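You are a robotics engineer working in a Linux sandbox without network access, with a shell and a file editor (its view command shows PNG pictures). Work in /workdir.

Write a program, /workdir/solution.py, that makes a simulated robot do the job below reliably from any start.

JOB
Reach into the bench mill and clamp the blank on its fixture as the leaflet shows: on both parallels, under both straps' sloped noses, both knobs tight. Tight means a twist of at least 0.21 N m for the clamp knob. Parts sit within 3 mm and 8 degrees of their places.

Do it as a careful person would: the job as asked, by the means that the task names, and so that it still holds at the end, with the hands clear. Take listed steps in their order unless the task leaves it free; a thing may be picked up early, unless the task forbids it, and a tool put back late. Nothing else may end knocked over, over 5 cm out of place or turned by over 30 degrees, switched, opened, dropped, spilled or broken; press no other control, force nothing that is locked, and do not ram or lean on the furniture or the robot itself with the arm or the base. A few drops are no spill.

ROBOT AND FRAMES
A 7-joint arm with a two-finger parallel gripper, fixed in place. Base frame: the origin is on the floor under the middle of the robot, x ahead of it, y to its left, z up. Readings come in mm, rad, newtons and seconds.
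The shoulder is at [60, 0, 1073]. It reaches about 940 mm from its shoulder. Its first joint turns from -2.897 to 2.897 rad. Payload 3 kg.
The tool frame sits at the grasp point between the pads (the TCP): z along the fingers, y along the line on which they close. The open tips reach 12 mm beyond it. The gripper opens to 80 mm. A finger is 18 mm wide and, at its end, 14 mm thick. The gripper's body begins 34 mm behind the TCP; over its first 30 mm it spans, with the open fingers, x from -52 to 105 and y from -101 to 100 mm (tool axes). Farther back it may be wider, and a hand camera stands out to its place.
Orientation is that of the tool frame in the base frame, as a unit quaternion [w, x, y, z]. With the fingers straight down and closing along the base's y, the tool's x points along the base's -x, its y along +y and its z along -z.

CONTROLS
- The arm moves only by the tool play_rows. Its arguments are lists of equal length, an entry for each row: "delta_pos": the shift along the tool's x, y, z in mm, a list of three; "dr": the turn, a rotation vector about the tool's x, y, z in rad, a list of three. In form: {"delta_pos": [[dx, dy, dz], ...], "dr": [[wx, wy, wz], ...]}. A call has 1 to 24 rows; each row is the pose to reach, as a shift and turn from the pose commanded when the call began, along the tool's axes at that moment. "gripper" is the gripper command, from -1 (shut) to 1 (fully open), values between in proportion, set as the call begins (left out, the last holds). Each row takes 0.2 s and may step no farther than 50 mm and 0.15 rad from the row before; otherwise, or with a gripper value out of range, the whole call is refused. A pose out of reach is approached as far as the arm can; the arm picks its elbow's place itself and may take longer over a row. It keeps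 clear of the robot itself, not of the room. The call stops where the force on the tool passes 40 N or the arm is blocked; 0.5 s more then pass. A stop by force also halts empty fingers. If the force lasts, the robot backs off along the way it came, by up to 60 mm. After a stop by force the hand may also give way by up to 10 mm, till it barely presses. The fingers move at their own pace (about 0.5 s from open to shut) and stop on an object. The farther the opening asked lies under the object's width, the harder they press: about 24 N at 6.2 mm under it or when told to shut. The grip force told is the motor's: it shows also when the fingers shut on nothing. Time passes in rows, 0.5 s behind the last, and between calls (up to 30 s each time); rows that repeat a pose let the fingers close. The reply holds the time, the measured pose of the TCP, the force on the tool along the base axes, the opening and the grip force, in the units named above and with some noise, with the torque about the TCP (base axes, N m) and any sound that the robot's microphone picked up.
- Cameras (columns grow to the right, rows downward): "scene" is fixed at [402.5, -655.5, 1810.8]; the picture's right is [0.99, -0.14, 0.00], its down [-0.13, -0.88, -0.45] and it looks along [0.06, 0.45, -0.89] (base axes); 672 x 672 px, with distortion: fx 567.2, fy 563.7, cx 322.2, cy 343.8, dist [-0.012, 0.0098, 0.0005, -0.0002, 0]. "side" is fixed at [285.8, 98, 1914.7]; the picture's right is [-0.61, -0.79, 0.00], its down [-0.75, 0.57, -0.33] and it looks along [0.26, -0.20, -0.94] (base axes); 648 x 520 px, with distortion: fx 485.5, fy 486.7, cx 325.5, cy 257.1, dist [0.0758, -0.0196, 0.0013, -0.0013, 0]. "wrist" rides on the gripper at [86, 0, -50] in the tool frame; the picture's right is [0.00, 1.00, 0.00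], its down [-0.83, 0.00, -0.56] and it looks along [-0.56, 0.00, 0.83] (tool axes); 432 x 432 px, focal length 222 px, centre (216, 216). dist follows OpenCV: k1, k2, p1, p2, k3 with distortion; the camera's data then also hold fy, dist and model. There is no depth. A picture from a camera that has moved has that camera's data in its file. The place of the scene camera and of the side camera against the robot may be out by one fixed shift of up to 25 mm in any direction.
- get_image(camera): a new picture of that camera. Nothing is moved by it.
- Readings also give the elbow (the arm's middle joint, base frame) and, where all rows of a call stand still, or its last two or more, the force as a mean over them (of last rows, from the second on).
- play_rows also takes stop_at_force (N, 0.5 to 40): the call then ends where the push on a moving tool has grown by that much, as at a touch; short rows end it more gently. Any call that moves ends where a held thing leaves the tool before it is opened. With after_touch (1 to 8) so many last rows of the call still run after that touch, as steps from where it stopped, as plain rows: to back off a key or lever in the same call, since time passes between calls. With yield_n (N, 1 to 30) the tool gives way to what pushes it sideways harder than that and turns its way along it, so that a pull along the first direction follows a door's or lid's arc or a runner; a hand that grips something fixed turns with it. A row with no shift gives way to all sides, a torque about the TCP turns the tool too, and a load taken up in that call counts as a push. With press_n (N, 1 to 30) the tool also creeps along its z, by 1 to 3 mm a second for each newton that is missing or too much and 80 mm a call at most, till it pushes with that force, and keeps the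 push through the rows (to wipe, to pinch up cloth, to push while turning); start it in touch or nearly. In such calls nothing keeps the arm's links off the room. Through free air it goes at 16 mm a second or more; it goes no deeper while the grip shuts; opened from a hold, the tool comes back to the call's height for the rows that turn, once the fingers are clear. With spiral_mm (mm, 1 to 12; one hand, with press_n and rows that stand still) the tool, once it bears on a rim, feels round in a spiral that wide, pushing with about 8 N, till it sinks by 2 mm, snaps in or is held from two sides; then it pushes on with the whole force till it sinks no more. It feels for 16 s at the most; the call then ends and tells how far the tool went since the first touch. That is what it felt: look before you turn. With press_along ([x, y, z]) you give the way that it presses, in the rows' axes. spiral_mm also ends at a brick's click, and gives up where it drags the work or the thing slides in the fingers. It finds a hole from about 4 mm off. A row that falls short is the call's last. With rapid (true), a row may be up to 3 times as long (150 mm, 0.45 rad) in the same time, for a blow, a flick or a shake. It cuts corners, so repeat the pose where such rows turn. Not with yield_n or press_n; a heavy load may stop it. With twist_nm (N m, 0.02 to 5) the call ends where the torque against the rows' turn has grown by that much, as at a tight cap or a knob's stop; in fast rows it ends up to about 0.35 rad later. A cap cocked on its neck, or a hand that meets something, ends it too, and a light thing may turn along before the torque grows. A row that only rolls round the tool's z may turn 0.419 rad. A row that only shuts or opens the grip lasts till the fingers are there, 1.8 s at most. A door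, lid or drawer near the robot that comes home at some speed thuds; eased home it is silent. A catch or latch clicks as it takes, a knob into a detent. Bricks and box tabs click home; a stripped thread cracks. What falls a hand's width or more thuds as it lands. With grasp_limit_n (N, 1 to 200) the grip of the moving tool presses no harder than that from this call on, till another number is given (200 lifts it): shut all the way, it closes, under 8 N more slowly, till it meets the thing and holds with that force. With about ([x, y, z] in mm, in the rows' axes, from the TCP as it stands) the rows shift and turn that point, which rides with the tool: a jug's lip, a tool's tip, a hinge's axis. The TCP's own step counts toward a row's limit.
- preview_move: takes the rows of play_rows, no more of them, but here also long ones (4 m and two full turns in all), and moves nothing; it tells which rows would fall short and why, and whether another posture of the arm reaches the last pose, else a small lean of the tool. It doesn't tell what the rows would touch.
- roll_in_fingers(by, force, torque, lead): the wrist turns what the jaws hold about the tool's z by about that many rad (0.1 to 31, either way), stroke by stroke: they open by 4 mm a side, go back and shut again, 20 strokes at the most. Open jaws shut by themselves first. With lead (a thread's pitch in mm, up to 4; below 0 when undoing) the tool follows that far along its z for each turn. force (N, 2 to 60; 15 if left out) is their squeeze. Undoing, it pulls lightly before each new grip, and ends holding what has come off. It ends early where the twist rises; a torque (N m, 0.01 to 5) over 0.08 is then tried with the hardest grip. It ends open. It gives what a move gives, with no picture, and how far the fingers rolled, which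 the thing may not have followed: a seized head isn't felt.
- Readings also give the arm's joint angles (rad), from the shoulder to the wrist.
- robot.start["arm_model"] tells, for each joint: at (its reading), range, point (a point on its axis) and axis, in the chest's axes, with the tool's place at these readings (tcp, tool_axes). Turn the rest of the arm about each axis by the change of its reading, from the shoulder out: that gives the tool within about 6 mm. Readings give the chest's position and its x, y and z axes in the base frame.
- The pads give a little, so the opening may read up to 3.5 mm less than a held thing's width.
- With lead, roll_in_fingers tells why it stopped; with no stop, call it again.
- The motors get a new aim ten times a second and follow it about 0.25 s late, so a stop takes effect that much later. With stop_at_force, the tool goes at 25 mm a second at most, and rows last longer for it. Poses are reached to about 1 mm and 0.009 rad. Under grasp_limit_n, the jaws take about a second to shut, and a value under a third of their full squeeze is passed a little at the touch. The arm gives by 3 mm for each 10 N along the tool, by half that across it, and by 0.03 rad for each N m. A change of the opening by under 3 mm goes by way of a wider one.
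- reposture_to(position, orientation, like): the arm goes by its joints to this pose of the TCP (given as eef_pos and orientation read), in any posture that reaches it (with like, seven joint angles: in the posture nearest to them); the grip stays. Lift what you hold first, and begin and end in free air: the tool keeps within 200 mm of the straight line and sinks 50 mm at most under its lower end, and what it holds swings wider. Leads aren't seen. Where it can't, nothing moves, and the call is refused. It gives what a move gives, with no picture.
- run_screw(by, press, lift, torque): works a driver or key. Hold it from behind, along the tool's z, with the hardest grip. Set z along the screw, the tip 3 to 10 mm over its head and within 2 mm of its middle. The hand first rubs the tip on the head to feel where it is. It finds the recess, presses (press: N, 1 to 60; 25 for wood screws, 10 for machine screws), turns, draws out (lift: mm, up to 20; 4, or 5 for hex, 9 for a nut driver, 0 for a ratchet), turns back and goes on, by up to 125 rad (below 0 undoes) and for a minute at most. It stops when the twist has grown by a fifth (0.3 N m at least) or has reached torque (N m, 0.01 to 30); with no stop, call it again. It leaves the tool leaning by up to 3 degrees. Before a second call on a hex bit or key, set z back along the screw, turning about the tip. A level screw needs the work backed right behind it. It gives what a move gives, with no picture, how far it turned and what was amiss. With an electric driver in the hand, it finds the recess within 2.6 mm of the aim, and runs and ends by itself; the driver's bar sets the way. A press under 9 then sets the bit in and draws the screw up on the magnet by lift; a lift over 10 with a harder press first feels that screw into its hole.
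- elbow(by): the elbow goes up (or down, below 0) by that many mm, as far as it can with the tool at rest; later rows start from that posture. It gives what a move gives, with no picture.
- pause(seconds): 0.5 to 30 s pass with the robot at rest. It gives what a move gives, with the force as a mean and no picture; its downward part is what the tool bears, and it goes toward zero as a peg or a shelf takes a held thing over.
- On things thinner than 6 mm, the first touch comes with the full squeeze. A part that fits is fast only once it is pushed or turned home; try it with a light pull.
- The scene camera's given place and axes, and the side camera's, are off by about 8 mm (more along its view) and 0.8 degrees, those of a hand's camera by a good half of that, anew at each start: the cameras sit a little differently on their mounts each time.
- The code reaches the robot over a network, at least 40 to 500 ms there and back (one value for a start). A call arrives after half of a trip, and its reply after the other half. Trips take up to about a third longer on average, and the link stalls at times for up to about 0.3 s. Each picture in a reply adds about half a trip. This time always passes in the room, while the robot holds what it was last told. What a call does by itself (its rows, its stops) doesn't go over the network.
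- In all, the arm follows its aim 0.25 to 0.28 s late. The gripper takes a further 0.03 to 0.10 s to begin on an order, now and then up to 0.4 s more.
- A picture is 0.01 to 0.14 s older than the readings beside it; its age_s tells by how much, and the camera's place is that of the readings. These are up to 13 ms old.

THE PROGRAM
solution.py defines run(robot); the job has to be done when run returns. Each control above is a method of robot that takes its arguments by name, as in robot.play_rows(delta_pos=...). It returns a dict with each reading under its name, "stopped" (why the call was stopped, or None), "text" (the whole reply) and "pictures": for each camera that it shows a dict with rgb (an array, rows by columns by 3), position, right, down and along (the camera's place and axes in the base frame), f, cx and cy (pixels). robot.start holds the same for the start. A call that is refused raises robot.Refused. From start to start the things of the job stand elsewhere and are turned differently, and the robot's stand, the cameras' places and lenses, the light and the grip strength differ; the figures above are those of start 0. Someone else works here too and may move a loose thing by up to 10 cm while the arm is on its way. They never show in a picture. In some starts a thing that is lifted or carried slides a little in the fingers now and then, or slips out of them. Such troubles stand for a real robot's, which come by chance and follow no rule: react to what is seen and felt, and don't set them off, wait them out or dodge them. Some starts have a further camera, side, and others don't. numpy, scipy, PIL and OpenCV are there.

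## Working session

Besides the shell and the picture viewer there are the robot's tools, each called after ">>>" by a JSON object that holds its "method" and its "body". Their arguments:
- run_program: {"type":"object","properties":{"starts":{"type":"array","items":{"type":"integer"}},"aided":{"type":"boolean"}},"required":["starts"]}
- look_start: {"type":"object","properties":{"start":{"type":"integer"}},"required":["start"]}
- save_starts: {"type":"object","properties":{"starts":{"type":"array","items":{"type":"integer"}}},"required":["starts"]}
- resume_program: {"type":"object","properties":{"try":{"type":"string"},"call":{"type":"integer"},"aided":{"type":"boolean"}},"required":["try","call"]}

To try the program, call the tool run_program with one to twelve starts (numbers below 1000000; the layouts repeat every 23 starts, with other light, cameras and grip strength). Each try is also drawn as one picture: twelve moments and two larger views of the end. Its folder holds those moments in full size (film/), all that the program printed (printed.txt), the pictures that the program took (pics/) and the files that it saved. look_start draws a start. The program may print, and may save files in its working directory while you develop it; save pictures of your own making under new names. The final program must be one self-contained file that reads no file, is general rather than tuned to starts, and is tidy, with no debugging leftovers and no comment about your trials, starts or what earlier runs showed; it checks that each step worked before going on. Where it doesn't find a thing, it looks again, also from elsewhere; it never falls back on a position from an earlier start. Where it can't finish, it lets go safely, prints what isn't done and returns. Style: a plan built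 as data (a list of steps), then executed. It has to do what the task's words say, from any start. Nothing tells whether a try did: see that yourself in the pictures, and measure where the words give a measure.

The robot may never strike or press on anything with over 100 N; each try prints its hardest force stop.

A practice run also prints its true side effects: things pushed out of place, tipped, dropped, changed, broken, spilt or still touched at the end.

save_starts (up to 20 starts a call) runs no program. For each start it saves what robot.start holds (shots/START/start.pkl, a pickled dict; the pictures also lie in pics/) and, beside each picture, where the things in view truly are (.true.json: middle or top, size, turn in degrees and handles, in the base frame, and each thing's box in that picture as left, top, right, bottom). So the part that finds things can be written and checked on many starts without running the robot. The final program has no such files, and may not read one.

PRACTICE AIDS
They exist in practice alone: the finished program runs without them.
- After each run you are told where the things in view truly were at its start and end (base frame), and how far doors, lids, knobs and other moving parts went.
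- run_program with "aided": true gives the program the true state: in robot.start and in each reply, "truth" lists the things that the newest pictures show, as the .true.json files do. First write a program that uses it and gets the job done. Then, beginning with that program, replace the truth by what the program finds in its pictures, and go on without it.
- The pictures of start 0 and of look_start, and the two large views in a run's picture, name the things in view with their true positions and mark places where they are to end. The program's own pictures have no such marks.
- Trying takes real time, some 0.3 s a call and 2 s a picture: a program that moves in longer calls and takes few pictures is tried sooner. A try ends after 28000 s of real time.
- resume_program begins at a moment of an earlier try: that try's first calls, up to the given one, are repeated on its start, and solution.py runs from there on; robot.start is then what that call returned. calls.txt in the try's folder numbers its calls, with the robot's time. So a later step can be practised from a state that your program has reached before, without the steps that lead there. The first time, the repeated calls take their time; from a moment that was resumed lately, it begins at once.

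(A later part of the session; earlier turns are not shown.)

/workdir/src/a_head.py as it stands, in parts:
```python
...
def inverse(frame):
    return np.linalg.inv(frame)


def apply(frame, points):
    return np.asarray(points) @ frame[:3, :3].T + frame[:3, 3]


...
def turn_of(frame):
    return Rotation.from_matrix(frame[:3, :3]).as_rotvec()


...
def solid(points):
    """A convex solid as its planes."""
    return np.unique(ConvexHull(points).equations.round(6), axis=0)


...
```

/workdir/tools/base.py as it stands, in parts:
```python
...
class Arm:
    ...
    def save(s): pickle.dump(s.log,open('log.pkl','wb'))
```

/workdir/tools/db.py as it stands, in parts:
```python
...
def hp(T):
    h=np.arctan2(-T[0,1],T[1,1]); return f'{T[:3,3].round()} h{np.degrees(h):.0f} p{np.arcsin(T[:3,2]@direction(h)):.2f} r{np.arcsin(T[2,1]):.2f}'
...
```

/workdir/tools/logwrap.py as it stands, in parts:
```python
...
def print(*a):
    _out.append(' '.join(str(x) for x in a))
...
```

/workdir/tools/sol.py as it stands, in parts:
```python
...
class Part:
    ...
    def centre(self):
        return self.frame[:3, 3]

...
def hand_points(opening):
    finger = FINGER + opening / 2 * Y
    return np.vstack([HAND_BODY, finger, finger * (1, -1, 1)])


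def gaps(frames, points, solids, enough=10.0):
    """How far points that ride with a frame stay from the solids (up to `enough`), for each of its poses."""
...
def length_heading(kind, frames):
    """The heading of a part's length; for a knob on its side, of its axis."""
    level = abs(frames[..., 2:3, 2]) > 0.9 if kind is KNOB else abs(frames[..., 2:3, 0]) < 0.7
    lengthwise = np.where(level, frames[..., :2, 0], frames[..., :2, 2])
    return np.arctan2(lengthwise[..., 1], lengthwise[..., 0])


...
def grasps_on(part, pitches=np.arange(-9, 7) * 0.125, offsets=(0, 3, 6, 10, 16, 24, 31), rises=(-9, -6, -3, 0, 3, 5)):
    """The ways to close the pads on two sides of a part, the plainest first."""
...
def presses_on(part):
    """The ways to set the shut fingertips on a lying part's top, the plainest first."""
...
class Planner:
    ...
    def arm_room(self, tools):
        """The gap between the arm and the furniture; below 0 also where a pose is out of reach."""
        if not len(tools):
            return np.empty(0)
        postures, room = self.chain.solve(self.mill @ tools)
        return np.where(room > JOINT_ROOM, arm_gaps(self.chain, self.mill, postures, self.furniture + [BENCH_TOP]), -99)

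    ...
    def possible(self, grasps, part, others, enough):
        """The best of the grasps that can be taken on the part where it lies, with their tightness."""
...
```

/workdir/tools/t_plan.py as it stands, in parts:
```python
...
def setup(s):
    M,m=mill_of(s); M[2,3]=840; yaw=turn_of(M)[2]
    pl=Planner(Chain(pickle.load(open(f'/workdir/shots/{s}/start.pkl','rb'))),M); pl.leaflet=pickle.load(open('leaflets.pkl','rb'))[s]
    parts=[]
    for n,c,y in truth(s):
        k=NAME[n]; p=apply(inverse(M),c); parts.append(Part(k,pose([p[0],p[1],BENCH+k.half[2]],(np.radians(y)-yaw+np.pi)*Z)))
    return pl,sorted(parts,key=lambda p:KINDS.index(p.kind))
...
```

```bash
cd /workdir; cat src/g_cell.py src/h_sight.py
```

```text
# ------------------------------------------------------------------------------ getting about the mill

TRAVEL_MARGIN = 15.0
LOOSE_PARTS = box((-260, 600), (-1000, 1000), (BENCH - 30, BENCH + 12))
SURVEY_OF_FIXTURE = [((-110, 0, 270), 0, 0, 0), ((-10, 0, 150), 0, 0, 0), ((25, 0, 105), 0, -0.33, 0),
                     ((-20, -70, 135), 0.5, -0.15, 0), ((-20, 70, 135), -0.5, -0.15, 0),
                     ((-40, 50, 120), QUARTER, -0.1, 0), ((0, 10, 90), QUARTER, -0.2, 0)]


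class Cell(Planner):
    """The arm at the mill: knows where the mill is and finds ways around it."""

    def __init__(self, robot):
        self.arm = Arm(robot)
        super().__init__(self.arm.chain, np.eye(4))
        self.load = np.empty((0, 3))

    def hand_at(self, position, heading, pitch=0.0, roll=0.0):
        return self.mill @ hand_pose(position, heading, pitch, roll)

    @property
    def hand(self):
        """The tool's pose in the mill's frame."""
        return inverse(self.mill) @ self.arm.tool

    def clearance(self, postures, solids, opening=None):
        """The least gap between the solids and the arm with its load, for each posture."""
        chain = self.arm.chain
        points = np.vstack([hand_points(self.arm.opening if opening is None else opening), self.load])
        return np.minimum(arm_gaps(chain, self.mill, postures, solids),
                          gaps(inverse(self.mill) @ chain.forward(postures)[0], points, solids, 60))

    def waypoints(self, ends, postures):
        """Poses above both ends of a trip, and in front of the mill beside and between them."""
        rolls = np.clip(postures[:, 6], *(self.chain.limits[6] + (0.3, -0.3)))
        found, spots = [], set()
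        for end, height in itertools.product(inverse(self.mill) @ ends, (60, 90, 120, 160, 210)):
            x, y, z = end[:3, 3].round()
            found += [self.mill @ raised(end, height - z)] if height > z + 5 else []
            spots |= {(x, y, height), *((front, beside, height) for front in (-105, -150) for beside in (y, np.clip(y, -200, 200)))}
        spots = apply(self.mill, sorted(spots))
        return found + [one for roll in rolls[:1 + (np.ptp(rolls) > 0.2)] for one in hand_pose(spots, self.chain.bearing(spots) - roll)]

    def passable(self, first, second, margins, solids, opening):
        """Whether the arm keeps the margins (at the start, on the way, at the end) between two postures."""
        postures = np.linspace(first, second, int(abs(first - second).max() / 0.06) + 8)
        needed = np.interp(np.linspace(0, 1, len(postures)), (0, 0.3, 0.7, 1), np.repeat(margins, (1, 2, 1))) - 3
        if (self.clearance(postures, solids, opening) < needed).any():
            return False
        postures = self.chain.track(first, self.chain.forward(postures)[0])
        return (arm_gaps(self.chain, self.mill, postures, solids) > needed - 3).all()

    def route(self, goal, margin=TRAVEL_MARGIN, opening=None):
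        """The postures on the shortest chain of joint moves to goal that keeps the margin."""
        ends = np.array([self.arm.tool, goal])
        postures, room = self.chain.solve(ends)
        if room[1] < -JOINT_ROOM:
            return None
        postures[0] = self.arm.joints
        solids = self.furniture + [LOOSE_PARTS]
        between, room = self.chain.solve(self.waypoints(ends, postures))
        postures = np.vstack([postures, between[(room > JOINT_ROOM) & (self.clearance(between, solids, opening) >= margin)]])
        margins = np.minimum(self.clearance(postures[:2], solids, opening), margin).tolist() + [margin] * len(between)
        places = (inverse(self.mill) @ self.chain.forward(postures)[0])[:, :3, 3]
        lengths = np.linalg.norm(places[:, None] - places, axis=2) + 20 * abs(postures[:, None, 6] - postures[:, 6])
        tolls = np.r_[0, 0, 25 + 2 * (-105 - places[2:, 0]).clip(0) + 0.8 * (places[2:, 2] - 90).clip(0) * bool(len(self.load))]
        queue, done = [(0.0, 0.0, [0])], set()
        while queue:
            _, cost, path = heapq.heappop(queue)
            last = path[-1]
            if last in done or (last and not self.passable(*postures[path[-2:]], (margins[path[-2]], margin, margins[last]), solids, opening)):
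                continue
            if last == 1:
                return list(postures[path])
            done.add(last)
            for index in set(range(len(postures))) - done:
                total = cost + tolls[index] + lengths[last, index]
                heapq.heappush(queue, (total + lengths[index, 1], total, path + [index]))
        return self.route(goal, margin / 2, opening) if margin > 10 else None

    def travel(self, goal, margin=TRAVEL_MARGIN):
        postures = self.route(goal, margin)
        if postures is None:
            raise Trouble("no free way for the arm")
        for first, second in zip(postures, postures[1:]):
            if not self.arm.swing(first, second, 30 if len(self.load) else 40):
                raise Trouble(f"the arm was stopped on its way ({self.arm.reply['stopped']})")
            self.arm.settle(second)

    def reachable(self, goals, margin=TRAVEL_MARGIN):
        """Those of the poses that the arm can take with the margin all round."""
        postures, room = self.arm.chain.solve(goals)
        fine = (room > JOINT_ROOM) & (self.clearance(postures, self.furniture) >= margin)
        return [goal for goal, good in zip(goals, fine) if good]

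    def spot_mill(self, pictures):
        """The mill's rough place from these pictures, else from new ones with the arm swung aside."""
        arm, first = self.arm, self.arm.joints
        for swing in (None, 0.6, -0.6, 0):
            if swing is not None:
                posture = np.array([first[0] + first[2] + swing, -0.6, 0, 2.3, 0, 1.4, 0])
                arm.swing(arm.joints, posture)
                pictures = {camera: arm.look(camera) for camera in pictures}
            for some in (list(pictures.values()), *([one] for one in pictures.values())):
                place = rough_mill_place(some)
                if place is not None:
                    yield place

    def measure_fixture(self, place):
        """Look at the fixture from several sides; fit its place and the hand camera's mount to that."""
        self.mill, self.arm.mount[:] = mill_pose(place), 0
        pictures, shares = [], []
        for view in SURVEY_OF_FIXTURE:
            for goal in self.reachable([self.hand_at(*view)], 15):
                self.travel(goal, TRAVEL_MARGIN if pictures else 60)
                picture = self.arm.look()
                guess = search_fixture(picture, place, *((14, 0.015) if pictures else (60, 0.09)))
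                mount = self.arm.mount.copy()
                better, shares = fit_fixture(pictures + [picture], [place] * len(pictures) + [guess], self.arm.mount)
                if min(shares) > 0.55:
                    pictures, place, self.mill = pictures + [picture], better, mill_pose(better)
                else:
                    self.arm.mount[:] = mount
            if not pictures:
                return False
        self.first_views = pictures
        print(f"fixture at {place[:3].round(1)}, turned {np.degrees(place[3]):.1f} degrees, from {len(pictures)} views")
        return len(pictures) >= 4

    def find_fixture(self):
        start = self.arm.robot.start["pictures"]
        pictures = {camera: self.arm.as_picture(camera, data) for camera, data in start.items()}
        if not any(self.measure_fixture(place) for place in self.spot_mill(pictures)):
            raise Trouble("the fixture was not found")


# ----------------------------------------------------------------------------- keeping track of parts

ON_BENCH = box((-230, 320), (-700, 700), (BENCH - 10, 0))
SURVEY_OF_BENCH = [[hand_pose((x, side * y, z), side * heading, pitch) for x, y, z, heading, pitch in views]
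                   for views in ([(-100, 260, 200, 0, 0), (-130, 250, 160, 0.3, 0.1), (-170, 250, 130, 0.4, 0.2)],
                                 [(-100, 400, 110, 0, 0), (-100, 340, 110, 0.4, 0.1), (-130, 290, 110, 0.7, 0.2)],
                                 [(-170, 130, 110, QUARTER, -0.2), (-170, 60, 110, 0.8, -0.2)],
                                 [(20, 340, 60, 0, 0.2), (-40, 330, 60, 0.2, 0.3), (-120, 300, 60, 0.3, 0.4)])
                   for side in (1, -1)]
SURVEY_OF_TRAY = [[hand_pose((x, side * y, z), side * heading, pitch) for x, y, z, heading, pitch in views]
                  for views in ([(-120, 110, 150, 0.3, 0), (-120, 70, 150, 0.3, 0), (-130, 50, 180, 0, 0)],
                                [(40, 60, 130, 0.5, 0.3), (20, 40, 150, 0.4, 0.3), (0, 20, 170, 0.2, 0.3)])
                  for side in (1, -1)]
SEAT_FREEDOM = np.array([2, 2, 2, 0.03, 0.03, 0.05])
SEAT_STAGES = [(5, False), (3, False), *FINE_STAGES]


class Sight(Cell):
    """Knows where the parts are."""

    def __init__(self, robot):
        super().__init__(robot)
        self.loose, self.seated = [], []

    def others(self, part):
        return [other.solid() for other in self.loose + self.seated if other is not part]

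    def in_view(self, picture, part):
        """The share of a part that the picture would show."""
        points = apply(part.frame, part.kind.points)
        seen = picture.holds(picture.project(apply(self.mill, points))) & ~picture.behind_fingers(apply(self.mill, points))
        return np.mean(seen & ~hidden(apply(inverse(self.mill), picture.eye()), points, MILL_BODY + [self.leaflet]))

    def observe(self, picture, kinds=KINDS):
        """Bring the list of loose parts up to date with a picture."""
        found = find_parts(picture, self.mill, MILL_BODY + [BACK_OF_BENCH, self.leaflet], ON_BENCH, kinds)
        found = [part for part in found if self.in_view(picture, part) > 0.6]
        colours = {kind.colour for kind in kinds}
        kept = [old for old in self.loose if old.kind.colour not in colours or old.in_mill or self.in_view(picture, old) < 0.95]
        for part in found:
            same = [old for old in self.loose if old.kind.colour == part.kind.colour and np.linalg.norm(old.centre - part.centre) < 22]
            part.range = np.linalg.norm(apply(self.mill, part.centre) - picture.eye()) / self.in_view(picture, part) ** 2
            kept = [old for old in kept if old not in same]
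            kept.insert(0, same[0] if same and same[0].range < 0.6 * part.range and
                        np.linalg.norm(same[0].centre - part.centre) < 5 else part)
        self.loose = [part for kind in KINDS for part in [part for part in kept if part.kind is kind][:self.to_seat(kind)]]

    def free_seats(self, kind):
        return [seat for seat in SEATS[kind] if not any(part.kind is kind and apart(part.frame, seat)[0] < 8 for part in self.seated)]

    def to_seat(self, kind):
        return len(self.free_seats(kind))

    def look_again(self, part):
        self.observe(self.arm.look())

    def lying(self, kind):
        return [part for part in self.loose if part.kind is kind]

    def look_from(self, views):
        """A picture from the first of these views that the arm can get to."""
        for goal in self.reachable(self.mill @ views)[:6]:
            if self.route(goal):
                self.travel(goal)
                return self.arm.look()
        return None

    def survey(self):
        """Find the leaflet's stand, and the parts in front of the mill and on both sides."""
        self.first_views += filter(None, map(self.look_from, SURVEY_OF_TRAY))
        self.observe(self.first_views[0])
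        for views in SURVEY_OF_BENCH[1::-1]:
            picture = self.look_from(views)
            if picture is not None and views is SURVEY_OF_BENCH[0]:
                self.leaflet = find_leaflet(picture, self.mill, self.leaflet)
            if picture is not None:
                self.observe(picture)

    def search(self, kind):
        """Look from one place after another till the parts of a kind are found."""
        for views in SURVEY_OF_BENCH:
            picture = self.look_from(views)
            if picture is not None:
                self.observe(picture)
            if len(self.lying(kind)) == self.to_seat(kind):
                return

    def find_again(self, part):
        """The part as a new picture shows it, in the turn nearest to the known one; None if it has gone."""
        if part.in_mill:
            return part
        self.observe(self.arm.look())
        for again in self.lying(part.kind):
            frame = min((again.frame @ twin for twin in part.kind.twins), key=lambda twin: apart(twin, part.frame)[1])
            gap, angle = apart(frame, part.frame)
            if gap < 12 and angle < 0.25:
                again.frame = frame
                return again
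        return None

    def close_look(self, part, taken):
        """A near picture of a part, from a side that the pictures taken show least."""
        heading, pitch, back, aside = lattice(np.arange(12) * np.pi / 6, (-0.6, -0.3, 0, 0.3), (70, 100, 140), (0, 50, -50)).T
        tools = hand_pose(part.centre, heading, pitch) @ pose(np.c_[0 * back, aside, -back])
        eyes = (tools @ CAMERA_IN_TOOL)[:, :3, 3]
        sights = unit(eyes - part.centre)
        costs = 0.003 * back + 0.001 * abs(aside) + 0.08 * abs(heading_of(tools) - heading_of(self.hand))
        costs += np.max([0 * back, *(sights @ unit(apply(inverse(self.mill), other.eye()) - part.centre) for other in taken)], 0).clip(0.4)
        corners = part.centre + 0.7 * (apply(part.frame, part.kind.points[::8]) - part.centre)
        costs += 2 * np.any([behind(eyes, corners, planes) for planes in self.furniture + self.others(part)], 0).mean(1)
        return self.look_from(tools[np.argsort(costs)[:150]])

    def is_seated(self, part):
        """Whether pictures from two sides show a part in its seat."""
        pictures = [self.arm.look()]
        pictures += filter(None, [self.close_look(part, pictures)])
        seat = self.mill @ part.frame
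        frame, share = fit_part(pictures, part.kind, seat, seat, SEAT_FREEDOM, SEAT_STAGES)
        print("   seen", describe(inverse(seat) @ frame), round(share, 2))
        gap, angle = apart(frame, seat)
        return share > 0.4 and gap < 2.8 and angle < 0.06
```

```bash
cd /workdir; cat src/i_job.py; cat tools/logwrap.py tools/x_drop.py tools/build.py
```

```text
# ------------------------------------------------------------------------------------ handling the parts

ENGAGEMENT = {PARALLEL: (40, 7), BLANK: (25, 10), STRAP: (32, 20), KNOB: (18, 6)}
SEATED = 2.5
DRAG_FORCE = 8.0
THREAD_PITCH, TIGHT = 1.25, 0.3


def describe(frame):
    return f"{frame[:3, 3].round(1)} {np.degrees(turn_of(frame)).round(1)}"


class Job(Sight):
    """Takes the parts from the bench to their seats."""

    def go(self, tool, pace=25.0):
        if not self.arm.line(self.mill @ tool, pace):
            raise Trouble(f"the arm was stopped ({self.arm.reply['stopped']})")

    def next_move(self, kind):
        for move in self.moves(self.lying(kind), self.free_seats(kind), self.loose + self.seated):
            if self.route(self.mill @ move.away(move.part.frame @ move.grasp.holds), opening=move.grasp.openings):
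                return move
        return None

    def approach(self, move):
        """Hover over the part and look at it. Tells whether the move still fits."""
        grasp = move.grasp
        self.arm.grip(grasp.openings)
        self.travel(self.mill @ move.away(move.part.frame @ grasp.holds))
        part = self.find_again(move.part)
        if part is None:
            print("   not there")
            return False
        print("   refined", describe(inverse(move.part.frame) @ part.frame), round(part.score, 2))
        if move.way == "drag":
            move.goal = shifted(part.frame, move.goal[:3, 3] - move.part.centre)
        move.part, tool = part, part.frame @ grasp.holds
        return np.isfinite(self.tightness(tool[None], grasp.openings, self.others(part), move.away, slack=1.0)[0])

    def hold(self, kind, held):
        """Note the held part's pose in the tool's frame."""
        self.held, self.load = held, apply(held, kind.points)

    def pick(self, move):
        """Take the part and lift it. Tells whether it is in the fingers."""
        arm, part, grasp = self.arm, move.part, move.grasp
        tool = part.frame @ grasp.holds
        self.go(move.away(tool, 35))
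        if not arm.feel(self.mill @ tool, 4):
            held = inverse(self.hand) @ part.frame
            held[1, 3] = inverse(grasp.holds)[1, 3]
            arm.grip(0)
            print("   gripped", arm.opening, arm.reply["grasp_force"])
            if abs(arm.opening - grasp.widths + 1) < 3.5:
                self.loose.remove(part)
                self.hold(part.kind, held)
                arm.held_width, self.t0 = arm.opening, arm.reply["t"]
                self.go(move.away(self.hand), 12)
                return True
            arm.grip(grasp.openings)
        self.go(move.away(tool))
        self.look_again(part)
        return False

    def bring(self, kind, goal, height):
        """Carry the held part to a height above its goal, and see there how it sits in the fingers."""
        self.travel(self.mill @ raised(goal @ inverse(self.held), height))
        held, share = fit_held(self.arm.look(), kind, self.held)
        print("   brought", self.arm.opening, describe(inverse(self.held) @ held), round(share, 2))
        self.hold(kind, held)

    def height_over(self, goal):
        return (self.hand @ self.held - goal)[2, 3]

    def lower(self, goal, approach, engagement, beyond):
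        """Lower the held part toward its goal, up to a touch."""
        arm, tool = self.arm, goal @ inverse(self.held)
        self.go(raised(tool, approach), 15)
        if not arm.feel(self.mill @ raised(tool, engagement + 3), 5):
            arm.feel(self.mill @ raised(tool, -beyond), 1.5)
        print("   lowered", describe(inverse(goal) @ self.hand @ self.held), arm.reply["wrist_force"])

    def let_go(self, opening, away):
        print("   held for", round(self.arm.reply["t"] - self.t0, 1))
        self.load = np.empty((0, 3))
        self.arm.grip(min(opening, 80))
        self.go(away(self.hand))

    def put_down(self, move, goal):
        self.bring(move.part.kind, goal, 45)
        self.lower(goal, 18, 0, 16)
        self.let_go(move.grasp.openings, backed_off)
        self.loose.append(Part(move.part.kind, goal))
        self.look_again(self.loose[-1])

    def carry(self, move):
        if self.pick(move):
            self.put_down(move, move.goal)

    def drag(self, move):
        arm, tool = self.arm, move.part.frame @ move.grasp.holds
        self.go(backed_off(tool, 20))
        self.go(raised(tool, 6))
        if arm.feel(self.mill @ raised(tool, -5), 1.5, 2):
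            print("   touched", describe(inverse(tool) @ self.hand))
            shift = self.mill[:3, :3] @ (move.goal[:3, 3] - move.part.centre)
            count = int(np.linalg.norm(shift) / 6) + 2
            start = self.hand
            for rows in np.array_split(np.arange(count), count // 20 + 1):
                path = [shifted(arm.aim, shift * step / count) for step in np.r_[0, 0, rows - rows[0] + 1, len(rows)]]
                if arm.press(path, DRAG_FORCE)["stopped"]:
                    break
                print("   dragged", (self.hand - start)[:3, 3].round(1), arm.reply["wrist_force"])
            move.part.frame, move.part.range = shifted(move.part.frame, (self.hand - start)[:3, 3] * (1, 1, 0)), np.inf
        self.go(raised(self.hand, 8))
        self.go(backed_off(self.hand, HOVER - 8))
        self.observe(arm.look())

    def insert(self, kind, seat):
        """Lower the held part into its seat, feeling for the way in. Tells whether it went all the way."""
        approach, engagement = ENGAGEMENT[kind]
        self.bring(kind, seat, approach + 8)
        self.lower(seat, approach, engagement, 4)
        if kind is KNOB:
            return self.height_over(seat) < engagement + 5
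        if self.height_over(seat) > SEATED:
            self.arm.press([self.arm.aim] * 3, 10, spiral_mm=3)
            print("   spiral", describe(inverse(seat) @ self.hand @ self.held), self.arm.reply["wrist_force"])
        return self.height_over(seat) < SEATED

    def tighten(self):
        """Run the knob in the fingers down its stud. Tells whether it came tight."""
        arm = self.arm
        arm.held_width = 0.0
        for _ in range(5):
            reply = arm.note(arm.robot.roll_in_fingers(by=31, force=20, torque=TIGHT, lead=THREAD_PITCH))
            arm.aim = arm.tool
            print("   rolled", describe(self.hand), arm.opening, reply["wrist_force"], reply["ft_torque"])
            if reply["stopped"]:
                return "rose to the torque" in reply["stopped"]
        return False

    def seat(self, move):
        part = Part(move.part.kind, move.goal)
        if not self.pick(move):
            return
        for _ in range(3):
            if self.insert(part.kind, part.frame):
                break
            self.go(raised(self.hand, ENGAGEMENT[part.kind][0] + 8 - self.height_over(part.frame)), 12)
        else:
            raise Trouble(f"the {part.kind.name} does not go in")
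        fast = part.kind is not KNOB or self.tighten()
        self.let_go(max(move.grasp.widths + 2 * LETTING_GO, self.arm.opening), raised)
        if self.is_seated(part) and fast:
            self.seated.append(part)
        else:
            print("   NOT SEATED")
            self.seated.append(part)

    def install(self, kind):
        """Put one more part of a kind in its seat."""
        left = self.to_seat(kind)
        for _ in range(12):
            if not self.lying(kind):
                self.search(kind)
            move = self.next_move(kind)
            if move is None:
                raise Trouble(f"no {kind.name} can be reached")
            print(move.way, kind.name, move.part.centre.round(), move.goal[:3, 3].round(), round(move.cost), "w", move.grasp.widths, "t", self.arm.reply["t"])
            try:
                if self.approach(move):
                    getattr(self, move.way)(move)
            except Lost:
                print("   LOST", kind.name, "after", round(self.arm.reply["t"] - self.t0, 1), "at", self.hand[:3, 3].round())
                self.load = np.empty((0, 3))
                self.arm.grip(move.grasp.widths)
                self.arm.line(self.mill @ raised(self.hand, max(30 - self.hand[2, 3], 0) if abs(self.hand[1, 3]) > 200 else 50))
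                self.observe(self.arm.look())
                if len(self.lying(kind)) < self.to_seat(kind):
                    self.arm.grip(80)
                    for view in self.first_views:
                        self.travel(view.tool)
                        self.arm.look()
                    self.search(kind)
                if len(self.lying(kind)) < self.to_seat(kind):
                    print("   SKIPPED")
                    self.seated.append(Part(kind, move.goal if move.way == "seat" else pose((0, 0, -200))))
            if self.to_seat(kind) < left:
                return
        raise Trouble(f"the {kind.name} could not be seated")


PLAN = [("find the fixture", Job.find_fixture),
        ("find the parts", Job.survey),
        ("first parallel in its pocket", Job.install, PARALLEL),
        ("second parallel in its pocket", Job.install, PARALLEL),
        ("blank on the parallels", Job.install, BLANK),
        ("first strap on its stud", Job.install, STRAP),
        ("second strap on its stud", Job.install, STRAP),
        ("first knob tight", Job.install, KNOB),
        ("second knob tight", Job.install, KNOB)]


def run(robot):
    job = Job(robot)
    for index, (name, action, *arguments) in enumerate(PLAN):
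        try:
            action(job, *arguments)
        except (Trouble, robot.Refused) as trouble:
            print(f"stopped: {trouble}; not done: {', '.join(step[0] for step in PLAN[index:])}")
            return
        print(f"done: {name}")
import pickle as _pickle
_out = []
_print = print
def print(*a):
    _out.append(' '.join(str(x) for x in a))
np.set_printoptions(suppress=True, linewidth=200)
_jobs, _states = [], {}
_init = Job.__init__
def _new(self, robot):
    _init(self, robot); _jobs.append(self)
Job.__init__ = _new
def _snap(i):
    for j in _jobs[:1]:
        P = lambda ps: [(KINDS.index(p.kind), p.frame.copy(), p.score, p.range) for p in ps]
        _states[i] = dict(mill=j.mill, leaflet=j.leaflet, load=j.load, loose=P(j.loose), seated=P(j.seated), mount=j.arm.mount.copy(), line=len(_out))
class _Logged:
    def __init__(self, robot):
        self._r = robot; self.start = robot.start; self.Refused = robot.Refused; self.log = [('start', {}, robot.start)]
    def __getattr__(self, name):
        f = getattr(self._r, name)
        def call(**kw):
            _snap(len(self.log))
            try:
                r = f(**kw)
            except self.Refused as e:
                print('   REFUSED', name, e); self.log.append((name, kw, e.args)); raise
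            self.log.append((name, kw, r))
            extra = [l for l in r['text'].split('\n') if not l.startswith('stopped in row') and l.split(':')[0] not in ('stops so far','stopped',"joints allow a turn about the tool's z of",'truth','t','eef_pos','orientation','wrist_force','ft_torque','width','grasp_force','joint angles','elbow','chest position','chest axes','taken','mean force')]
            if extra or (r['stopped'] and 'as much as was asked' not in r['stopped']): print('   #%d' % (len(self.log) - 1), name, (r['stopped'] or '').replace('the force on the tool changed by as much as was asked','touch').split(';')[0], extra or '')
            return r
        return call
_run = run
def run(robot):
    robot = _Logged(robot)
    try:
        _run(robot)
    finally:
        open('out.txt', 'w').write('\n'.join(_out) + '\n'); _print(_out[-1][:150])
        _snap(len(robot.log)); _pickle.dump(_states, open('states.pkl', 'wb'))
        _pickle.dump(robot.log, open('log.pkl', 'wb'))
def _drop_seat(self, move):
    kind = move.part.kind
    mode = _modes.pop(0)
    if mode == 'seat':
        return _seat(self, move)
    if not self.pick(move):
        _modes.insert(0, mode); return
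    goal = self.mill @ raised(move.goal @ inverse(self.held), ENGAGEMENT[kind][0] + 8)
    Q = self.route(goal)
    P = np.concatenate([self.chain.forward(np.linspace(a, b, 30))[0] for a, b in zip(Q, Q[1:])])
    L = inverse(self.mill) @ P
    ok = np.flatnonzero((abs(L[:, 1, 3]) < 200) & (L[:, 0, 3] > -135))
    if mode == 'hover':
        self.travel(goal); self.go(raised(self.hand, -_rng.uniform(0, 10))); rows = [self.arm.aim] * 3
    else:
        i = _rng.choice(ok[:-3]); self.travel(P[i]); d = unit(P[i + 2][:3, 3] - P[i][:3, 3]) * (1, 1, 0)
        rows = [shifted(self.arm.aim, d * s) for s in (8, 16, 16)]
    print('   DROP', kind.name, mode, self.hand[:3, 3].round())
    self.arm.held_width = 0; self.load = np.empty((0, 3))
    self.arm.rows(rows, gripper=min(1, (move.grasp.widths + 8) / 40 - 1))
    self.go(raised(self.hand, 40)); self.arm.grip(80)
    print('   VIEWS', len(self.arm.robot.log))
    for view in self.first_views:
        self.travel(view.tool); self.arm.look()
    T = {t['name'] + str(t['centre']): t for l in self.arm.robot.log[-40:] if l[0] == 'get_image' for t in l[2]['truth'] if kind.name in t['name']}
    for t in T.values():
        c = apply(inverse(self.mill), t['centre'])
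        if c[0] > -150 and abs(c[1]) < 205 and all(np.linalg.norm(c - d) > 3 for d in _known):
            _known.append(c); print('   TRUE', t['name'], c.round(), t['yaw'], t['tilt'])
            pics = []
            for _ in range(2):
                pics += filter(None, [self.close_look(Part(KNOB, pose(c)), pics)])
    self.seated.append(Part(kind, move.goal))
_seat, Job.seat = Job.seat, _drop_seat
_known, _modes = [], []
_run0 = run
def run(robot):
    global _rng
    _rng = np.random.default_rng(int(abs(robot.start['pictures']['scene']['position'][0]) * 10))
    _modes[:] = [_rng.choice(['hover', 'way', 'way']) for _ in range(20)]
    PLAN[:] = [s for i, s in enumerate(PLAN) if i in (0, 1, 2, 3, 4, 5, 7)]
    _run0(robot)
import glob,sys
def clean(): return ''.join(open(f).read() for f in sorted(glob.glob('/workdir/src/[a-z]_*.py'))).rstrip()+'\n'
if __name__=='__main__':
    s=clean(); open('/workdir/tools/sol.py','w').write(s)
    for extra in sys.argv[1:]: s+='\n\n'+open(extra).read()
    open('/workdir/solution.py','w').write(s)
```

```bash
cd /workdir; cat tools/t_sim.py; cat tools/t_fall.py; cat tools/db.py; cat tools/o.sh; ls runs | tail -30
```

```text
from t_plan import *
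def dsc(m):
    T=m.part.frame@m.grasp.holds; h=np.arctan2(-T[0,1],T[1,1])
    return f'h{np.degrees(h):.0f} p{np.arcsin(T[:3,2]@direction(h)):.2f} r{np.arcsin(T[2,1]):.1f} w{m.grasp.widths:.0f}'
def simulate(pl,parts):
    out=''; seated=[]; ok=True
    for kind in KINDS:
        seats=list(SEATS[kind]); n=0
        while seats:
            n+=1; t=time.time()
            m=next(pl.moves([p for p in parts if p.kind is kind],seats,parts+seated),None)
            if m is None or n>9:
                out+=f'!!{kind.name} {[p.centre[:2].round().tolist() for p in parts if p.kind is kind]} '; ok=False
                parts=[p for p in parts if p.kind is not kind]; seated+=[Part(kind,s) for s in seats]; break
            if m.way=='seat':
                out+=f'{kind.name[0]}{m.cost:.0f} '; parts.remove(m.part); seated.append(Part(kind,m.goal)); seats=[s for s in seats if np.linalg.norm(s[:3,3]-m.goal[:3,3])>1]
            else:
                out+=f'[{m.way[0]}{m.cost:.0f} {m.part.centre[0]:.0f},{m.part.centre[1]:.0f}>{m.goal[0,3]:.0f},{m.goal[1,3]:.0f} {dsc(m)}]'; m.part.frame=m.goal
    return out,ok
def one(s):
    pl,parts=setup(s); t=time.time()
    out,ok=simulate(pl,parts)
    return f'{s}: {out}{time.time()-t:.0f}s'
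if __name__=='__main__':
    from multiprocessing import Pool
    for r in Pool(2).imap(one,eval(sys.argv[1])): print(r,flush=True)
from t_drop import *
import time
def clues_of(c):
    k=c['kind']; out=[]
    for p,b in zip(c['new'],c['ref']):
        e=changes(p,b,c['mill'][2,3]-20) if k.colour=='steel' else p.likeness[k.colour]
        out.append((p,2*e-1))
    return out
def err(c,F):
    return (F[:3,3]-c['truth'][1]).round(1),round(np.degrees(np.arccos(abs(F[2,2]) if c['kind'].colour=='steel' else F[2,2]))),c['truth'][3],round((np.degrees(np.arctan2(F[1,0],F[0,0]))-c['truth'][2]+90)%180-90)
def one(n):
    c=case(n); t=time.time(); k=c['kind']
    r=find_fallen(clues_of(c),c['mill'],k,((-140,-194,-48),(220,195,90)),MILL_BODY[:2]+MILL_BODY[4:6]+FIXTURE_BODY[:2])
    if r is None: return f'{n} none',None
    P,pics=r; s=f'{n} {k.name} {P.score:.2f} {err(c,P.frame)} {time.time()-t:.0f}s'
    pics=c['close']+pics[:2]
    R=[sharpen(pics,k,F[None],(3,2,1),300) for F in look_alikes(k,c['mill']@P.frame)]; F,sh=max(R,key=lambda r:r[1])
    s+=f' | {[round(float(r[1]),2) for r in R]} {err(c,inverse(c["mill"])@F)} {time.time()-t:.0f}s'
    p=pics[0]; im=big(p,1.5); draw_part(im,p,k,F,1.5); u=(1.5*p.project(F[:3,3])).clip(0,640).astype(int)
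    return s,np.pad(im,((130,130),(130,130),(0,0)))[u[1]:u[1]+260,u[0]:u[0]+260]
if __name__=='__main__':
    from multiprocessing import Pool
    ims=[]
    for s,im in Pool(2).imap(one,eval(sys.argv[1])): print(s.replace('array',''),flush=True); ims+=[im] if im is not None else []
    ims+=[0*ims[0]]*(-len(ims)%5); cv2.imwrite('/workdir/view/a.png',np.vstack([np.hstack(ims[i:i+5]) for i in range(0,len(ims),5)]))
import sys, glob, json, pickle, re, numpy as np
sys.path.insert(0,'/workdir/tools')
import sol
from sol import *
def rundir(s): return sorted(glob.glob(f'/workdir/runs/00[678]_start{s}'))[0]
def mill_of(s):
    t=open(rundir(s)+'/printed.txt').read()
    m=re.search(r'MILL (\[.*?\]) (\S+) (\[.*?\])',t)
    return pose(eval(m[1]),float(m[2])*Z), np.array(eval(m[3]))
EXTRA={2:[('clamp strap',[483,91,747],178)],15:[('clamp knob',[547,268,752],161)],17:[('clamp knob',[896,302,752],-122)],19:[('clamp knob',[643,418,752],20)]}
def truth(s):
    out={}
    for f in glob.glob(f'/workdir/shots/{s}/pics/*.true.json'):
        for t in json.load(open(f))['things']: out[(t['name'],tuple(t['centre']))]=(t['name'],t['centre'],t['yaw'])
    return sorted(list(out.values())+EXTRA.get(s,[]))
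def pictures(path,mount):
    """wrist pictures of a logged run"""
    log=pickle.load(open(path+'/log.pkl','rb')); out=[]; last=None
    for i,(name,kw,r) in enumerate(log):
        if not isinstance(r,dict): continue
        if 'eef_pos' in r: last=r
        if name=='get_image' and kw['camera']=='wrist':
            p=Picture(r['pictures']['wrist'],np.array(last['eef_pos']),mount,last['width']); p.call=i; out.append(p)
    return out
def tri(obs,M):
    A=np.zeros((3,3));b=np.zeros(3)
    for p,px in obs:
        C=inverse(M)@p.camera(); d=C[:3,:3]@np.r_[(np.array(px)-p.centre)/p.focal,1]; d/=np.linalg.norm(d); N=np.eye(3)-np.outer(d,d); A+=N; b+=N@C[:3,3]
    return np.linalg.solve(A,b)
def run_mill(path):
    m=re.search(r'MILL (\[.*?\]) (\S+) (\[.*?\])',open(path+'/printed.txt').read())
    return pose(eval(m[1]),float(m[2])*Z), np.array(eval(m[3]))
def big(p,k=2): return cv2.resize(np.ascontiguousarray(p.rgb[...,::-1]).astype(np.uint8),None,fx=k,fy=k,interpolation=cv2.INTER_CUBIC)
def wire(im,p,pts,k=2,col=(0,255,255),closed=False):
    pts=np.asarray(pts,float)
    if closed: pts=np.vstack([pts,pts[:1]])
    for a,b in zip(pts[:-1],pts[1:]):
        L=np.linspace(a,b,30); C=p.camera(); L=L[(L-C[:3,3])@C[:3,2]>10]
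        if len(L)>1: cv2.polylines(im,[np.round(((p.project(L)+0.5)*k-0.5)*16).astype(np.int32)],False,col,1,cv2.LINE_AA,4)
np.set_printoptions(suppress=True,linewidth=200,precision=2)
class Dummy:
    class Refused(Exception): pass
    def __init__(self,start): self.start=start
def load(run): return pickle.load(open(f'/workdir/runs/{run}/log.pkl','rb'))
def restore(run,call=None,log=None):
    """the job as it stood just before this call"""
    import os
    log=log or load(run); call=len(log) if call is None else call
    j=Job(Dummy(log[0][2])); f=f'/workdir/runs/{run}/states.pkl'
    if os.path.exists(f):
        st=pickle.load(open(f,'rb'))[call]; P=lambda ps:[Part(KINDS[k],*r) for k,*r in ps]
        j.mill,j.leaflet,j.load,j.loose,j.seated=st['mill'],st['leaflet'],st['load'],P(st['loose']),P(st['seated']); j.arm.mount[:]=st['mount']
    else:
        m=re.search(r'fixture at \[(.*?)\], turned (\S+)',open(f'/workdir/runs/{run}/out.txt').read()); j.mill=pose([float(v) for v in m[1].split()],np.radians(float(m[2]))*Z)
        j.leaflet=pickle.load(open('/workdir/tools/leaflets.pkl','rb'))[int(run.split('start')[1])%23]
        j.log=log; ps=[pic_at(j,i) for i,l in enumerate(log) if l[0]=='get_image'][:7]; pl=np.r_[j.mill[:3,3],turn_of(j.mill)[2]]; fit_fixture(ps,[search_fixture(p,pl,14,.015) for p in ps],j.arm.mount)
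    j.arm.note([r for _,_,r in log[:call] if isinstance(r,dict) and 'eef_pos' in r][-1]); j.log=log
    return j
def pic_at(j,i):
    last=[r for _,_,r in j.log[:i] if isinstance(r,dict) and 'eef_pos' in r][-1]
    return Picture(j.log[i][2]['pictures']['wrist'],np.array(last['eef_pos']),j.arm.mount,last['width'])
def things(j,i,name=''):
    T=j.log[i][2]['truth']; T=T['things'] if isinstance(T,dict) else T
    return [(t['name'],apply(inverse(j.mill),t['centre']).round(1).tolist(),round(t['yaw']-np.degrees(turn_of(j.mill)[2])),t.get('tilt')) for t in T if name in t['name']]
def hp(T):
    h=np.arctan2(-T[0,1],T[1,1]); return f'{T[:3,3].round()} h{np.degrees(h):.0f} p{np.arcsin(T[:3,2]@direction(h)):.2f} r{np.arcsin(T[2,1]):.2f}'
def quat_pose(p,q): w,*v=q; return pose(p,Rotation.from_quat([*v,w]).as_rotvec())
def draw_part(im,p,kind,frame,k=2,col=(0,255,255),dots=True):
    e=kind.seen_edges(frame,p.eye(),False); pts=apply(frame,e[:,:3]); px=p.project(pts)[~p.behind_fingers(pts)]
    for x,y in (px+0.5)*k-0.5: cv2.circle(im,(int(round(x)),int(round(y))),1,col,-1)
#!/bin/bash
# o.sh run [from] [to]
f=/workdir/runs/$1/out.txt
sed -E "s/'stops so far[^']*',? ?//" $f | grep -v -E '^done|(play_rows|reposture_to) +\[\]|touch \[\]' | sed -n "${2:-1},${3:-999}p" | cut -c1-${4:-150}
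007_start9
008_start13
008_start14
008_start15
008_start16
008_start17
008_start18
008_start19
008_start20
008_start21
008_start22
009_start13
010_start3
011_start13
012_start10
013_start13
013_start18
013_start19
013_start2
013_start21
013_start3
014_start25
014_start26
014_start41
015_start25
016_start28
016_start33
016_start36
016_start42
016_start44
```

```bash
cd /workdir; export OMP_NUM_THREADS=1 OPENBLAS_NUM_THREADS=1; python3 tools/build.py tools/logwrap.py; cd tools; cat t_plan.py; timeout 560 python3 t_sim.py "range(23)" | cut -c1-330
```

```text
from db import *
import time
NAME={'short blank':BLANK,'short parallel':PARALLEL,'clamp strap':STRAP,'clamp knob':KNOB}
def setup(s):
    M,m=mill_of(s); M[2,3]=840; yaw=turn_of(M)[2]
    pl=Planner(Chain(pickle.load(open(f'/workdir/shots/{s}/start.pkl','rb'))),M); pl.leaflet=pickle.load(open('leaflets.pkl','rb'))[s]
    parts=[]
    for n,c,y in truth(s):
        k=NAME[n]; p=apply(inverse(M),c); parts.append(Part(k,pose([p[0],p[1],BENCH+k.half[2]],(np.radians(y)-yaw+np.pi)*Z)))
    return pl,sorted(parts,key=lambda p:KINDS.index(p.kind))
def desc(part,g):
    T=part.frame@g.holds; h=np.arctan2(-T[0,1],T[1,1]); return f'h{np.degrees(h):.0f} p{np.arcsin(T[:3,2]@direction(h)):.2f} o{(T[:3,3]-part.centre)@direction(h):.0f} w{g.widths:.0f} pad{g.pads:.2f}'
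def one(s):
    pl,parts=setup(s); out=f'{s}: '; t=time.time()
    for i,p in enumerate(parts):
        others=[q.solid() for q in parts if q is not p and KINDS.index(q.kind)>=KINDS.index(p.kind)]
        r=pl.straight_to_seat(p,SEATS[p.kind],others)
        if r[1] is not None: out+=f'{p.kind.name[0]}{r[0]:.0f} '
        else:
            g=next(pl.possible(grasps_on(p),p.frame,others),None)
            out+=f'[{p.kind.name[0]} {p.centre[:2].round()} '+(desc(p,g) if g is not None else 'NONE')+'] '
    return out+f'{time.time()-t:.0f}s'
if __name__=='__main__':
    from multiprocessing import Pool
    for r in Pool(2).imap(one,eval(sys.argv[1])): print(r,flush=True)
0: [c18 -99,262>-120,320 h150 p-0.37 r0.0 w12]p4 [d56 0,284>-65,329 h135 p-0.57 r0.0 w0]p4 [d46 -99,421>-124,389 h-0 p0.38 r0.0 w0]b1 s5 [d56 16,-266>-62,-328 h-120 p-0.76 r0.0 w0]s4 [c15 178,-356>80,-400 h-75 p-0.12 r0.0 w32]k3 [c21 115,-280>80,-400 h105 p0.50 r0.0 w32]k3 12s
1: [c34 -161,118>-160,-280 h-177 p-0.37 r0.0 w76]p3 [d64 -34,267>-87,296 h-105 p0.00 r0.2 w0]p6 b4 s10 [d56 35,-253>-35,-325 h-90 p-0.76 r0.0 w0]s5 k3 [c18 119,-309>80,-360 h-75 p-0.37 r0.0 w32]k3 9s
2: p3 [d53 -50,248>-137,297 h-90 p0.38 r0.0 w0]p4 b3 s7 [d54 13,-259>-30,-327 h-120 p-0.76 r0.0 w0]s5 k3 [c17 -147,-262>-80,-320 h45 p0.38 r0.0 w32]k3 6s
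3: p3 [d64 5,247>-85,291 h120 p-0.76 r0.0 w0]p6 b6 s14 [d47 -52,-295>-81,-322 h60 p0.00 r0.0 w0]s5 k3 [c15 -159,-235>-80,-320 h-120 p-0.12 r0.0 w32]k3 7s
4: [c21 125,289>80,360 h-92 p0.13 r0.0 w76]p4 [c26 -163,170>-80,360 h170 p-0.25 r0.0 w76]p4 [c21 -113,285>-80,320 h175 p-0.62 r0.0 w48]b2 s3 [c28 46,-373>-80,-440 h11 p0.50 r0.0 w24]s4 k3 k3 5s
5: p4 p25 [d60 -176,111>-176,251 h180 p-0.57 r0.0 w0]b0 s6 s8 k3 [c19 128,-326>80,-440 h-90 p-0.50 r0.0 w32]k3 4s
6: p6 [c17 2,314>-80,320 h171 p-0.50 r0.0 w12]p4 [c25 -98,435>-120,360 h-160 p-0.88 r0.0 w48]b2 s6 [c39 127,-239>80,-400 h-125 p-0.88 r0.0 w24]s7 k3 k5 3s
7: p28 [d77 59,251>-125,328 h124 p-0.99 r-0.2 w0]p4 [d50 -15,470>-75,417 h75 p0.57 r0.0 w0]b1 s7 [d131 -175,-103>-196,-261 h-174 p-0.41 r0.4 w0]s8 k3 [c23 59,-260>-40,-320 h90 p0.63 r0.0 w32]k3 7s
8: [d65 -164,95>-164,275 h180 p-1.14 r0.0 w0]p3 !!parallel [[143.0, 225.0]] b3 s3 [c32 -51,-242>-40,-400 h64 p0.50 r0.0 w24]s4 k3 [c26 -188,-194>-80,-320 h45 p0.38 r0.0 w32]k3 10s
9: p4 [d62 87,255>-24,342 h120 p-0.76 r0.0 w0]p4 b6 [d52 -4,-330>-19,-409 h75 p0.38 r0.0 w0]s4 [d82 -165,38>-173,258 h171 p-0.96 r0.1 w0]s8 k3 k3 8s
10: p4 [c16 -28,266>-80,320 h-126 p0.38 r0.0 w12]p3 b1 s5 s13 k3 k3 2s
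11: p3 !!parallel [[73.0, 247.0]] [d55 23,383>-75,367 h-0 p0.57 r0.0 w0]b1 s6 [d52 -159,-255>-120,-325 h30 p0.38 r0.0 w0]s5 k3 [c22 103,-266>40,-400 h-90 p-0.62 r0.0 w32]k3 8s
12: [d48 -60,271>-121,323 h-105 p0.19 r0.0 w0]p4 [d70 2,264>-99,329 h-105 p0.00 r0.4 w0]p3 [d48 -122,432>-134,373 h45 p0.38 r0.0 w0]b1 s19 [d51 -124,-261>-125,-321 h45 p0.38 r0.0 w0]s6 [c14 -47,-265>-80,-320 h90 p0.13 r0.0 w32]k3 [c18 96,-327>80,-400 h105 p0.25 r0.0 w32]k3 13s
13: p7 p9 b0 s6 s7 k3 [d100 87,-226>-61,-288 h-115 p-1.15 r0.1 w0]k3 4s
14: p10 [d53 83,249>70,308 h120 p-0.95 r0.0 w0][c8 70,308>40,360 h87 p-0.25 r0.0 w12]p3 [d44 -68,296>-60,335 h-120 p0.00 r0.0 w0]b1 s4 [c25 -77,-255>-80,-320 h112 p0.13 r0.0 w24]s4 [c18 49,-350>0,-400 h90 p0.25 r0.0 w32]k3 [c26 119,-254>0,-400 h-90 p-0.75 r0.0 w32]k3 10s
15: p26 [d69 87,249>8,310 h135 p-0.76 r0.0 w0][c9 8,310>-80,320 h67 p-0.25 r0.0 w12]p3 b1 [d49 -163,-274>-131,-325 h30 p0.00 r0.0 w0]s5 [d54 14,-302>-63,-323 h60 p0.57 r0.0 w0]s4 k4 [c17 -93,-248>-80,-320 h90 p0.38 r0.0 w32]k3 14s
16: p18 !!parallel [[-32.0, 221.0]] [d47 -104,409>-122,352 h45 p0.38 r0.0 w0]b0 [d50 -153,-272>-125,-326 h60 p0.19 r0.0 w0]s4 [d54 4,-267>-45,-331 h90 p0.00 r0.0 w0]s5 k3 [c28 199,-243>80,-400 h90 p0.63 r0.0 w32]k3 11s
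17: p18 p19 b0 s5 s14 k3 [d91 126,-420>9,-447 h-7 p0.77 r0.1 w0]k3 5s
18: p6 p21 b1 s4 s18 k3 [c25 23,-251>-40,-320 h75 p0.63 r0.0 w32]k3 3s
19: p4 p21 b0 s7 [d47 -142,-293>-129,-331 h30 p0.00 r0.0 w0]s5 [c17 -178,-212>-120,-320 h-135 p-0.12 r0.0 w32]k3 [c20 179,-310>80,-400 h75 p0.50 r0.0 w32]k3 8s
20: p22 [d67 -170,68>-170,288 h180 p-0.76 r0.0 w0]p3 b1 s9 s13 k3 [c26 -96,-232>-80,-320 h90 p0.50 r0.0 w32]k3 5s
21: p5 p7 [d49 -104,256>-77,332 h-105 p0.38 r0.0 w0]b1 s5 [d48 -149,-290>-123,-320 h30 p0.00 r0.0 w0]s6 [c19 -125,-228>-80,-320 h-90 p-0.37 r0.0 w32]k3 [c19 158,-304>80,-400 h90 p0.50 r0.0 w32]k3 9s
22: [c22 -49,406>-80,360 h52 p0.38 r0.0 w12]p7 [d51 -81,290>-78,330 h-105 p0.00 r0.0 w0]p4 b9 s5 [d56 93,-267>93,-367 h-120 p-0.76 r0.0 w0]s5 k7 [c28 226,-272>80,-400 h-120 p-0.75 r0.0 w32]k3 8s
```

```bash
cd /workdir/tools; export OMP_NUM_THREADS=1 OPENBLAS_NUM_THREADS=1; cat > /tmp/a.py <<'E'
from t_plan import *
for s,c in ((8,(143,225)),(11,(73,247)),(16,(-32,221))):
    pl,parts=setup(s)
    p=min(parts,key=lambda p:np.linalg.norm(p.centre[:2]-c))
    print(s,'mill',pl.mill[:3,3].round(),np.degrees(turn_of(pl.mill)[2]).round(),'shoulder',apply(inverse(pl.mill),[60,0,1073]).round())
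    print('  ',[(q.kind.name[0],q.centre[:2].round().tolist(),int(np.degrees(length_heading(q.kind,q.frame)))) for q in parts if q.centre[1]>0])
    others=[q.solid() for q in parts if q is not p]
    P=presses_on(p); T=p.frame@P.holds
    g=gaps(T,hand_points(0),pl.furniture,6); g2=gaps(T,hand_points(0),others,6)
    ok=(g>2); a=np.full(len(T),-99.); a[ok]=pl.arm_room(T[ok])
    print('   n',len(T),'hand ok',ok.sum(),'others ok',(ok&(g2>2)).sum(),'reach',(a>-99).sum(),'arm ok',(a>8).sum(),(a>0).sum(), 'possible',len(pl.possible(P,p,others,30)))
    for i in np.argsort(-a)[:4]: print('     ',hp(T[i]),g[i].round(1),g2[i].round(1),a[i].round(1))
    G=grasps_on(p); T=p.frame@G.holds
    g=np.array([gaps(t,hand_points(o),pl.furniture+others,6)[0] for t,o in zip(T,G.openings)]); ok=g>0
    a=np.full(len(T),-99.); a[ok]=pl.arm_room(T[ok])
    print('   grasps',len(T),ok.sum(),(a>-99).sum(),(a>0).sum())
    for i in np.argsort(-a)[:3]: print('     ',hp(T[i]),G.widths[i],g[i].round(1),a[i].round(1))
E
PYTHONPATH=$PYTHONPATH:. timeout 300 python3 /tmp/a.py; ls ../shots/8/pics ../shots/16/pics
```

```text
8 mill [580. -85. 840.] -45.0 shoulder [-428. -307.  233.]
   [('p', [-164.0, 95.0], 78), ('p', [143.0, 225.0], 5), ('b', [-50.0, 318.0], -94)]
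   n 9240 hand ok 26 others ok 26 reach 0 arm ok 0 0 possible 0
      [143. 225. -64.] h0 p0.00 r0.00 -7.7 6.0 -99.0
      [143. 225. -64.] h15 p0.00 r0.00 -19.1 6.0 -99.0
      [143. 225. -64.] h30 p0.00 r0.00 -40.9 6.0 -99.0
      [143. 225. -64.] h45 p0.00 r0.00 -40.3 6.0 -99.0
   grasps 5656 19 0 0
      [143. 225. -85.] h6 p0.00 r0.00 12.0 -15.0 -99.0
      [143. 225. -82.] h6 p0.00 r0.00 12.0 -12.5 -99.0
      [143. 225. -79.] h6 p0.00 r0.00 12.0 -12.5 -99.0
11 mill [ 651. -297.  840.] -45.0 shoulder [-628. -207.  233.]
   [('p', [-72.0, 354.0], -129), ('p', [73.0, 247.0], 172), ('b', [23.0, 383.0], 143)]
   n 9240 hand ok 610 others ok 469 reach 0 arm ok 0 0 possible 0
      [ 73. 247. -64.] h0 p0.00 r0.00 -8.0 6.0 -99.0
      [ 73. 247. -64.] h15 p0.00 r0.00 -7.7 6.0 -99.0
      [ 73. 247. -64.] h30 p0.00 r0.00 -7.9 6.0 -99.0
      [ 73. 247. -64.] h45 p0.00 r0.00 -7.5 6.0 -99.0
   grasps 5656 215 0 0
      [ 73. 247. -85.] h173 p0.00 r0.00 12.0 -7.6 -99.0
      [ 73. 247. -82.] h173 p0.00 r0.00 12.0 -7.6 -99.0
      [ 73. 247. -79.] h173 p0.00 r0.00 12.0 -7.6 -99.0
16 mill [650. -85. 840.] -45.0 shoulder [-477. -358.  233.]
   [('p', [-168.0, 133.0], -87), ('p', [-32.0, 221.0], -4), ('b', [-104.0, 409.0], 118)]
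   n 9240 hand ok 52 others ok 52 reach 0 arm ok 0 0 possible 0
      [-32. 221. -64.] h-0 p0.00 r0.00 -12.0 6.0 -99.0
      [-32. 221. -64.] h15 p0.00 r0.00 -12.0 6.0 -99.0
      [-32. 221. -64.] h30 p0.00 r0.00 -12.0 6.0 -99.0
      [-32. 221. -64.] h45 p0.00 r0.00 -12.0 6.0 -99.0
   grasps 5656 16 0 0
      [-32. 221. -85.] h-5 p0.00 r0.00 12.0 -21.0 -99.0
      [-32. 221. -82.] h-5 p0.00 r0.00 12.0 -20.0 -99.0
      [-32. 221. -79.] h-5 p0.00 r0.00 12.0 -17.0 -99.0
../shots/16/pics:
000_scene.json
000_scene.png
000_scene.true.json
000_side.json
000_side.png
000_side.true.json
000_wrist.json
000_wrist.png
000_wrist.true.json

../shots/8/pics:
000_scene.json
000_scene.png
000_scene.true.json
000_side.json
000_side.png
000_side.true.json
000_wrist.json
000_wrist.png
000_wrist.true.json
```

```bash
cd /workdir; python3 -c "
from PIL import Image
ims=[Image.open(f'shots/{s}/pics/000_scene.png').convert('RGB').resize((560,560)) for s in (8,11,16)]
o=Image.new('RGB',(1680,560))
for i,m in enumerate(ims): o.paste(m,(560*i,0))
o.save('view/a.png')"
```

```text
(no output)
```

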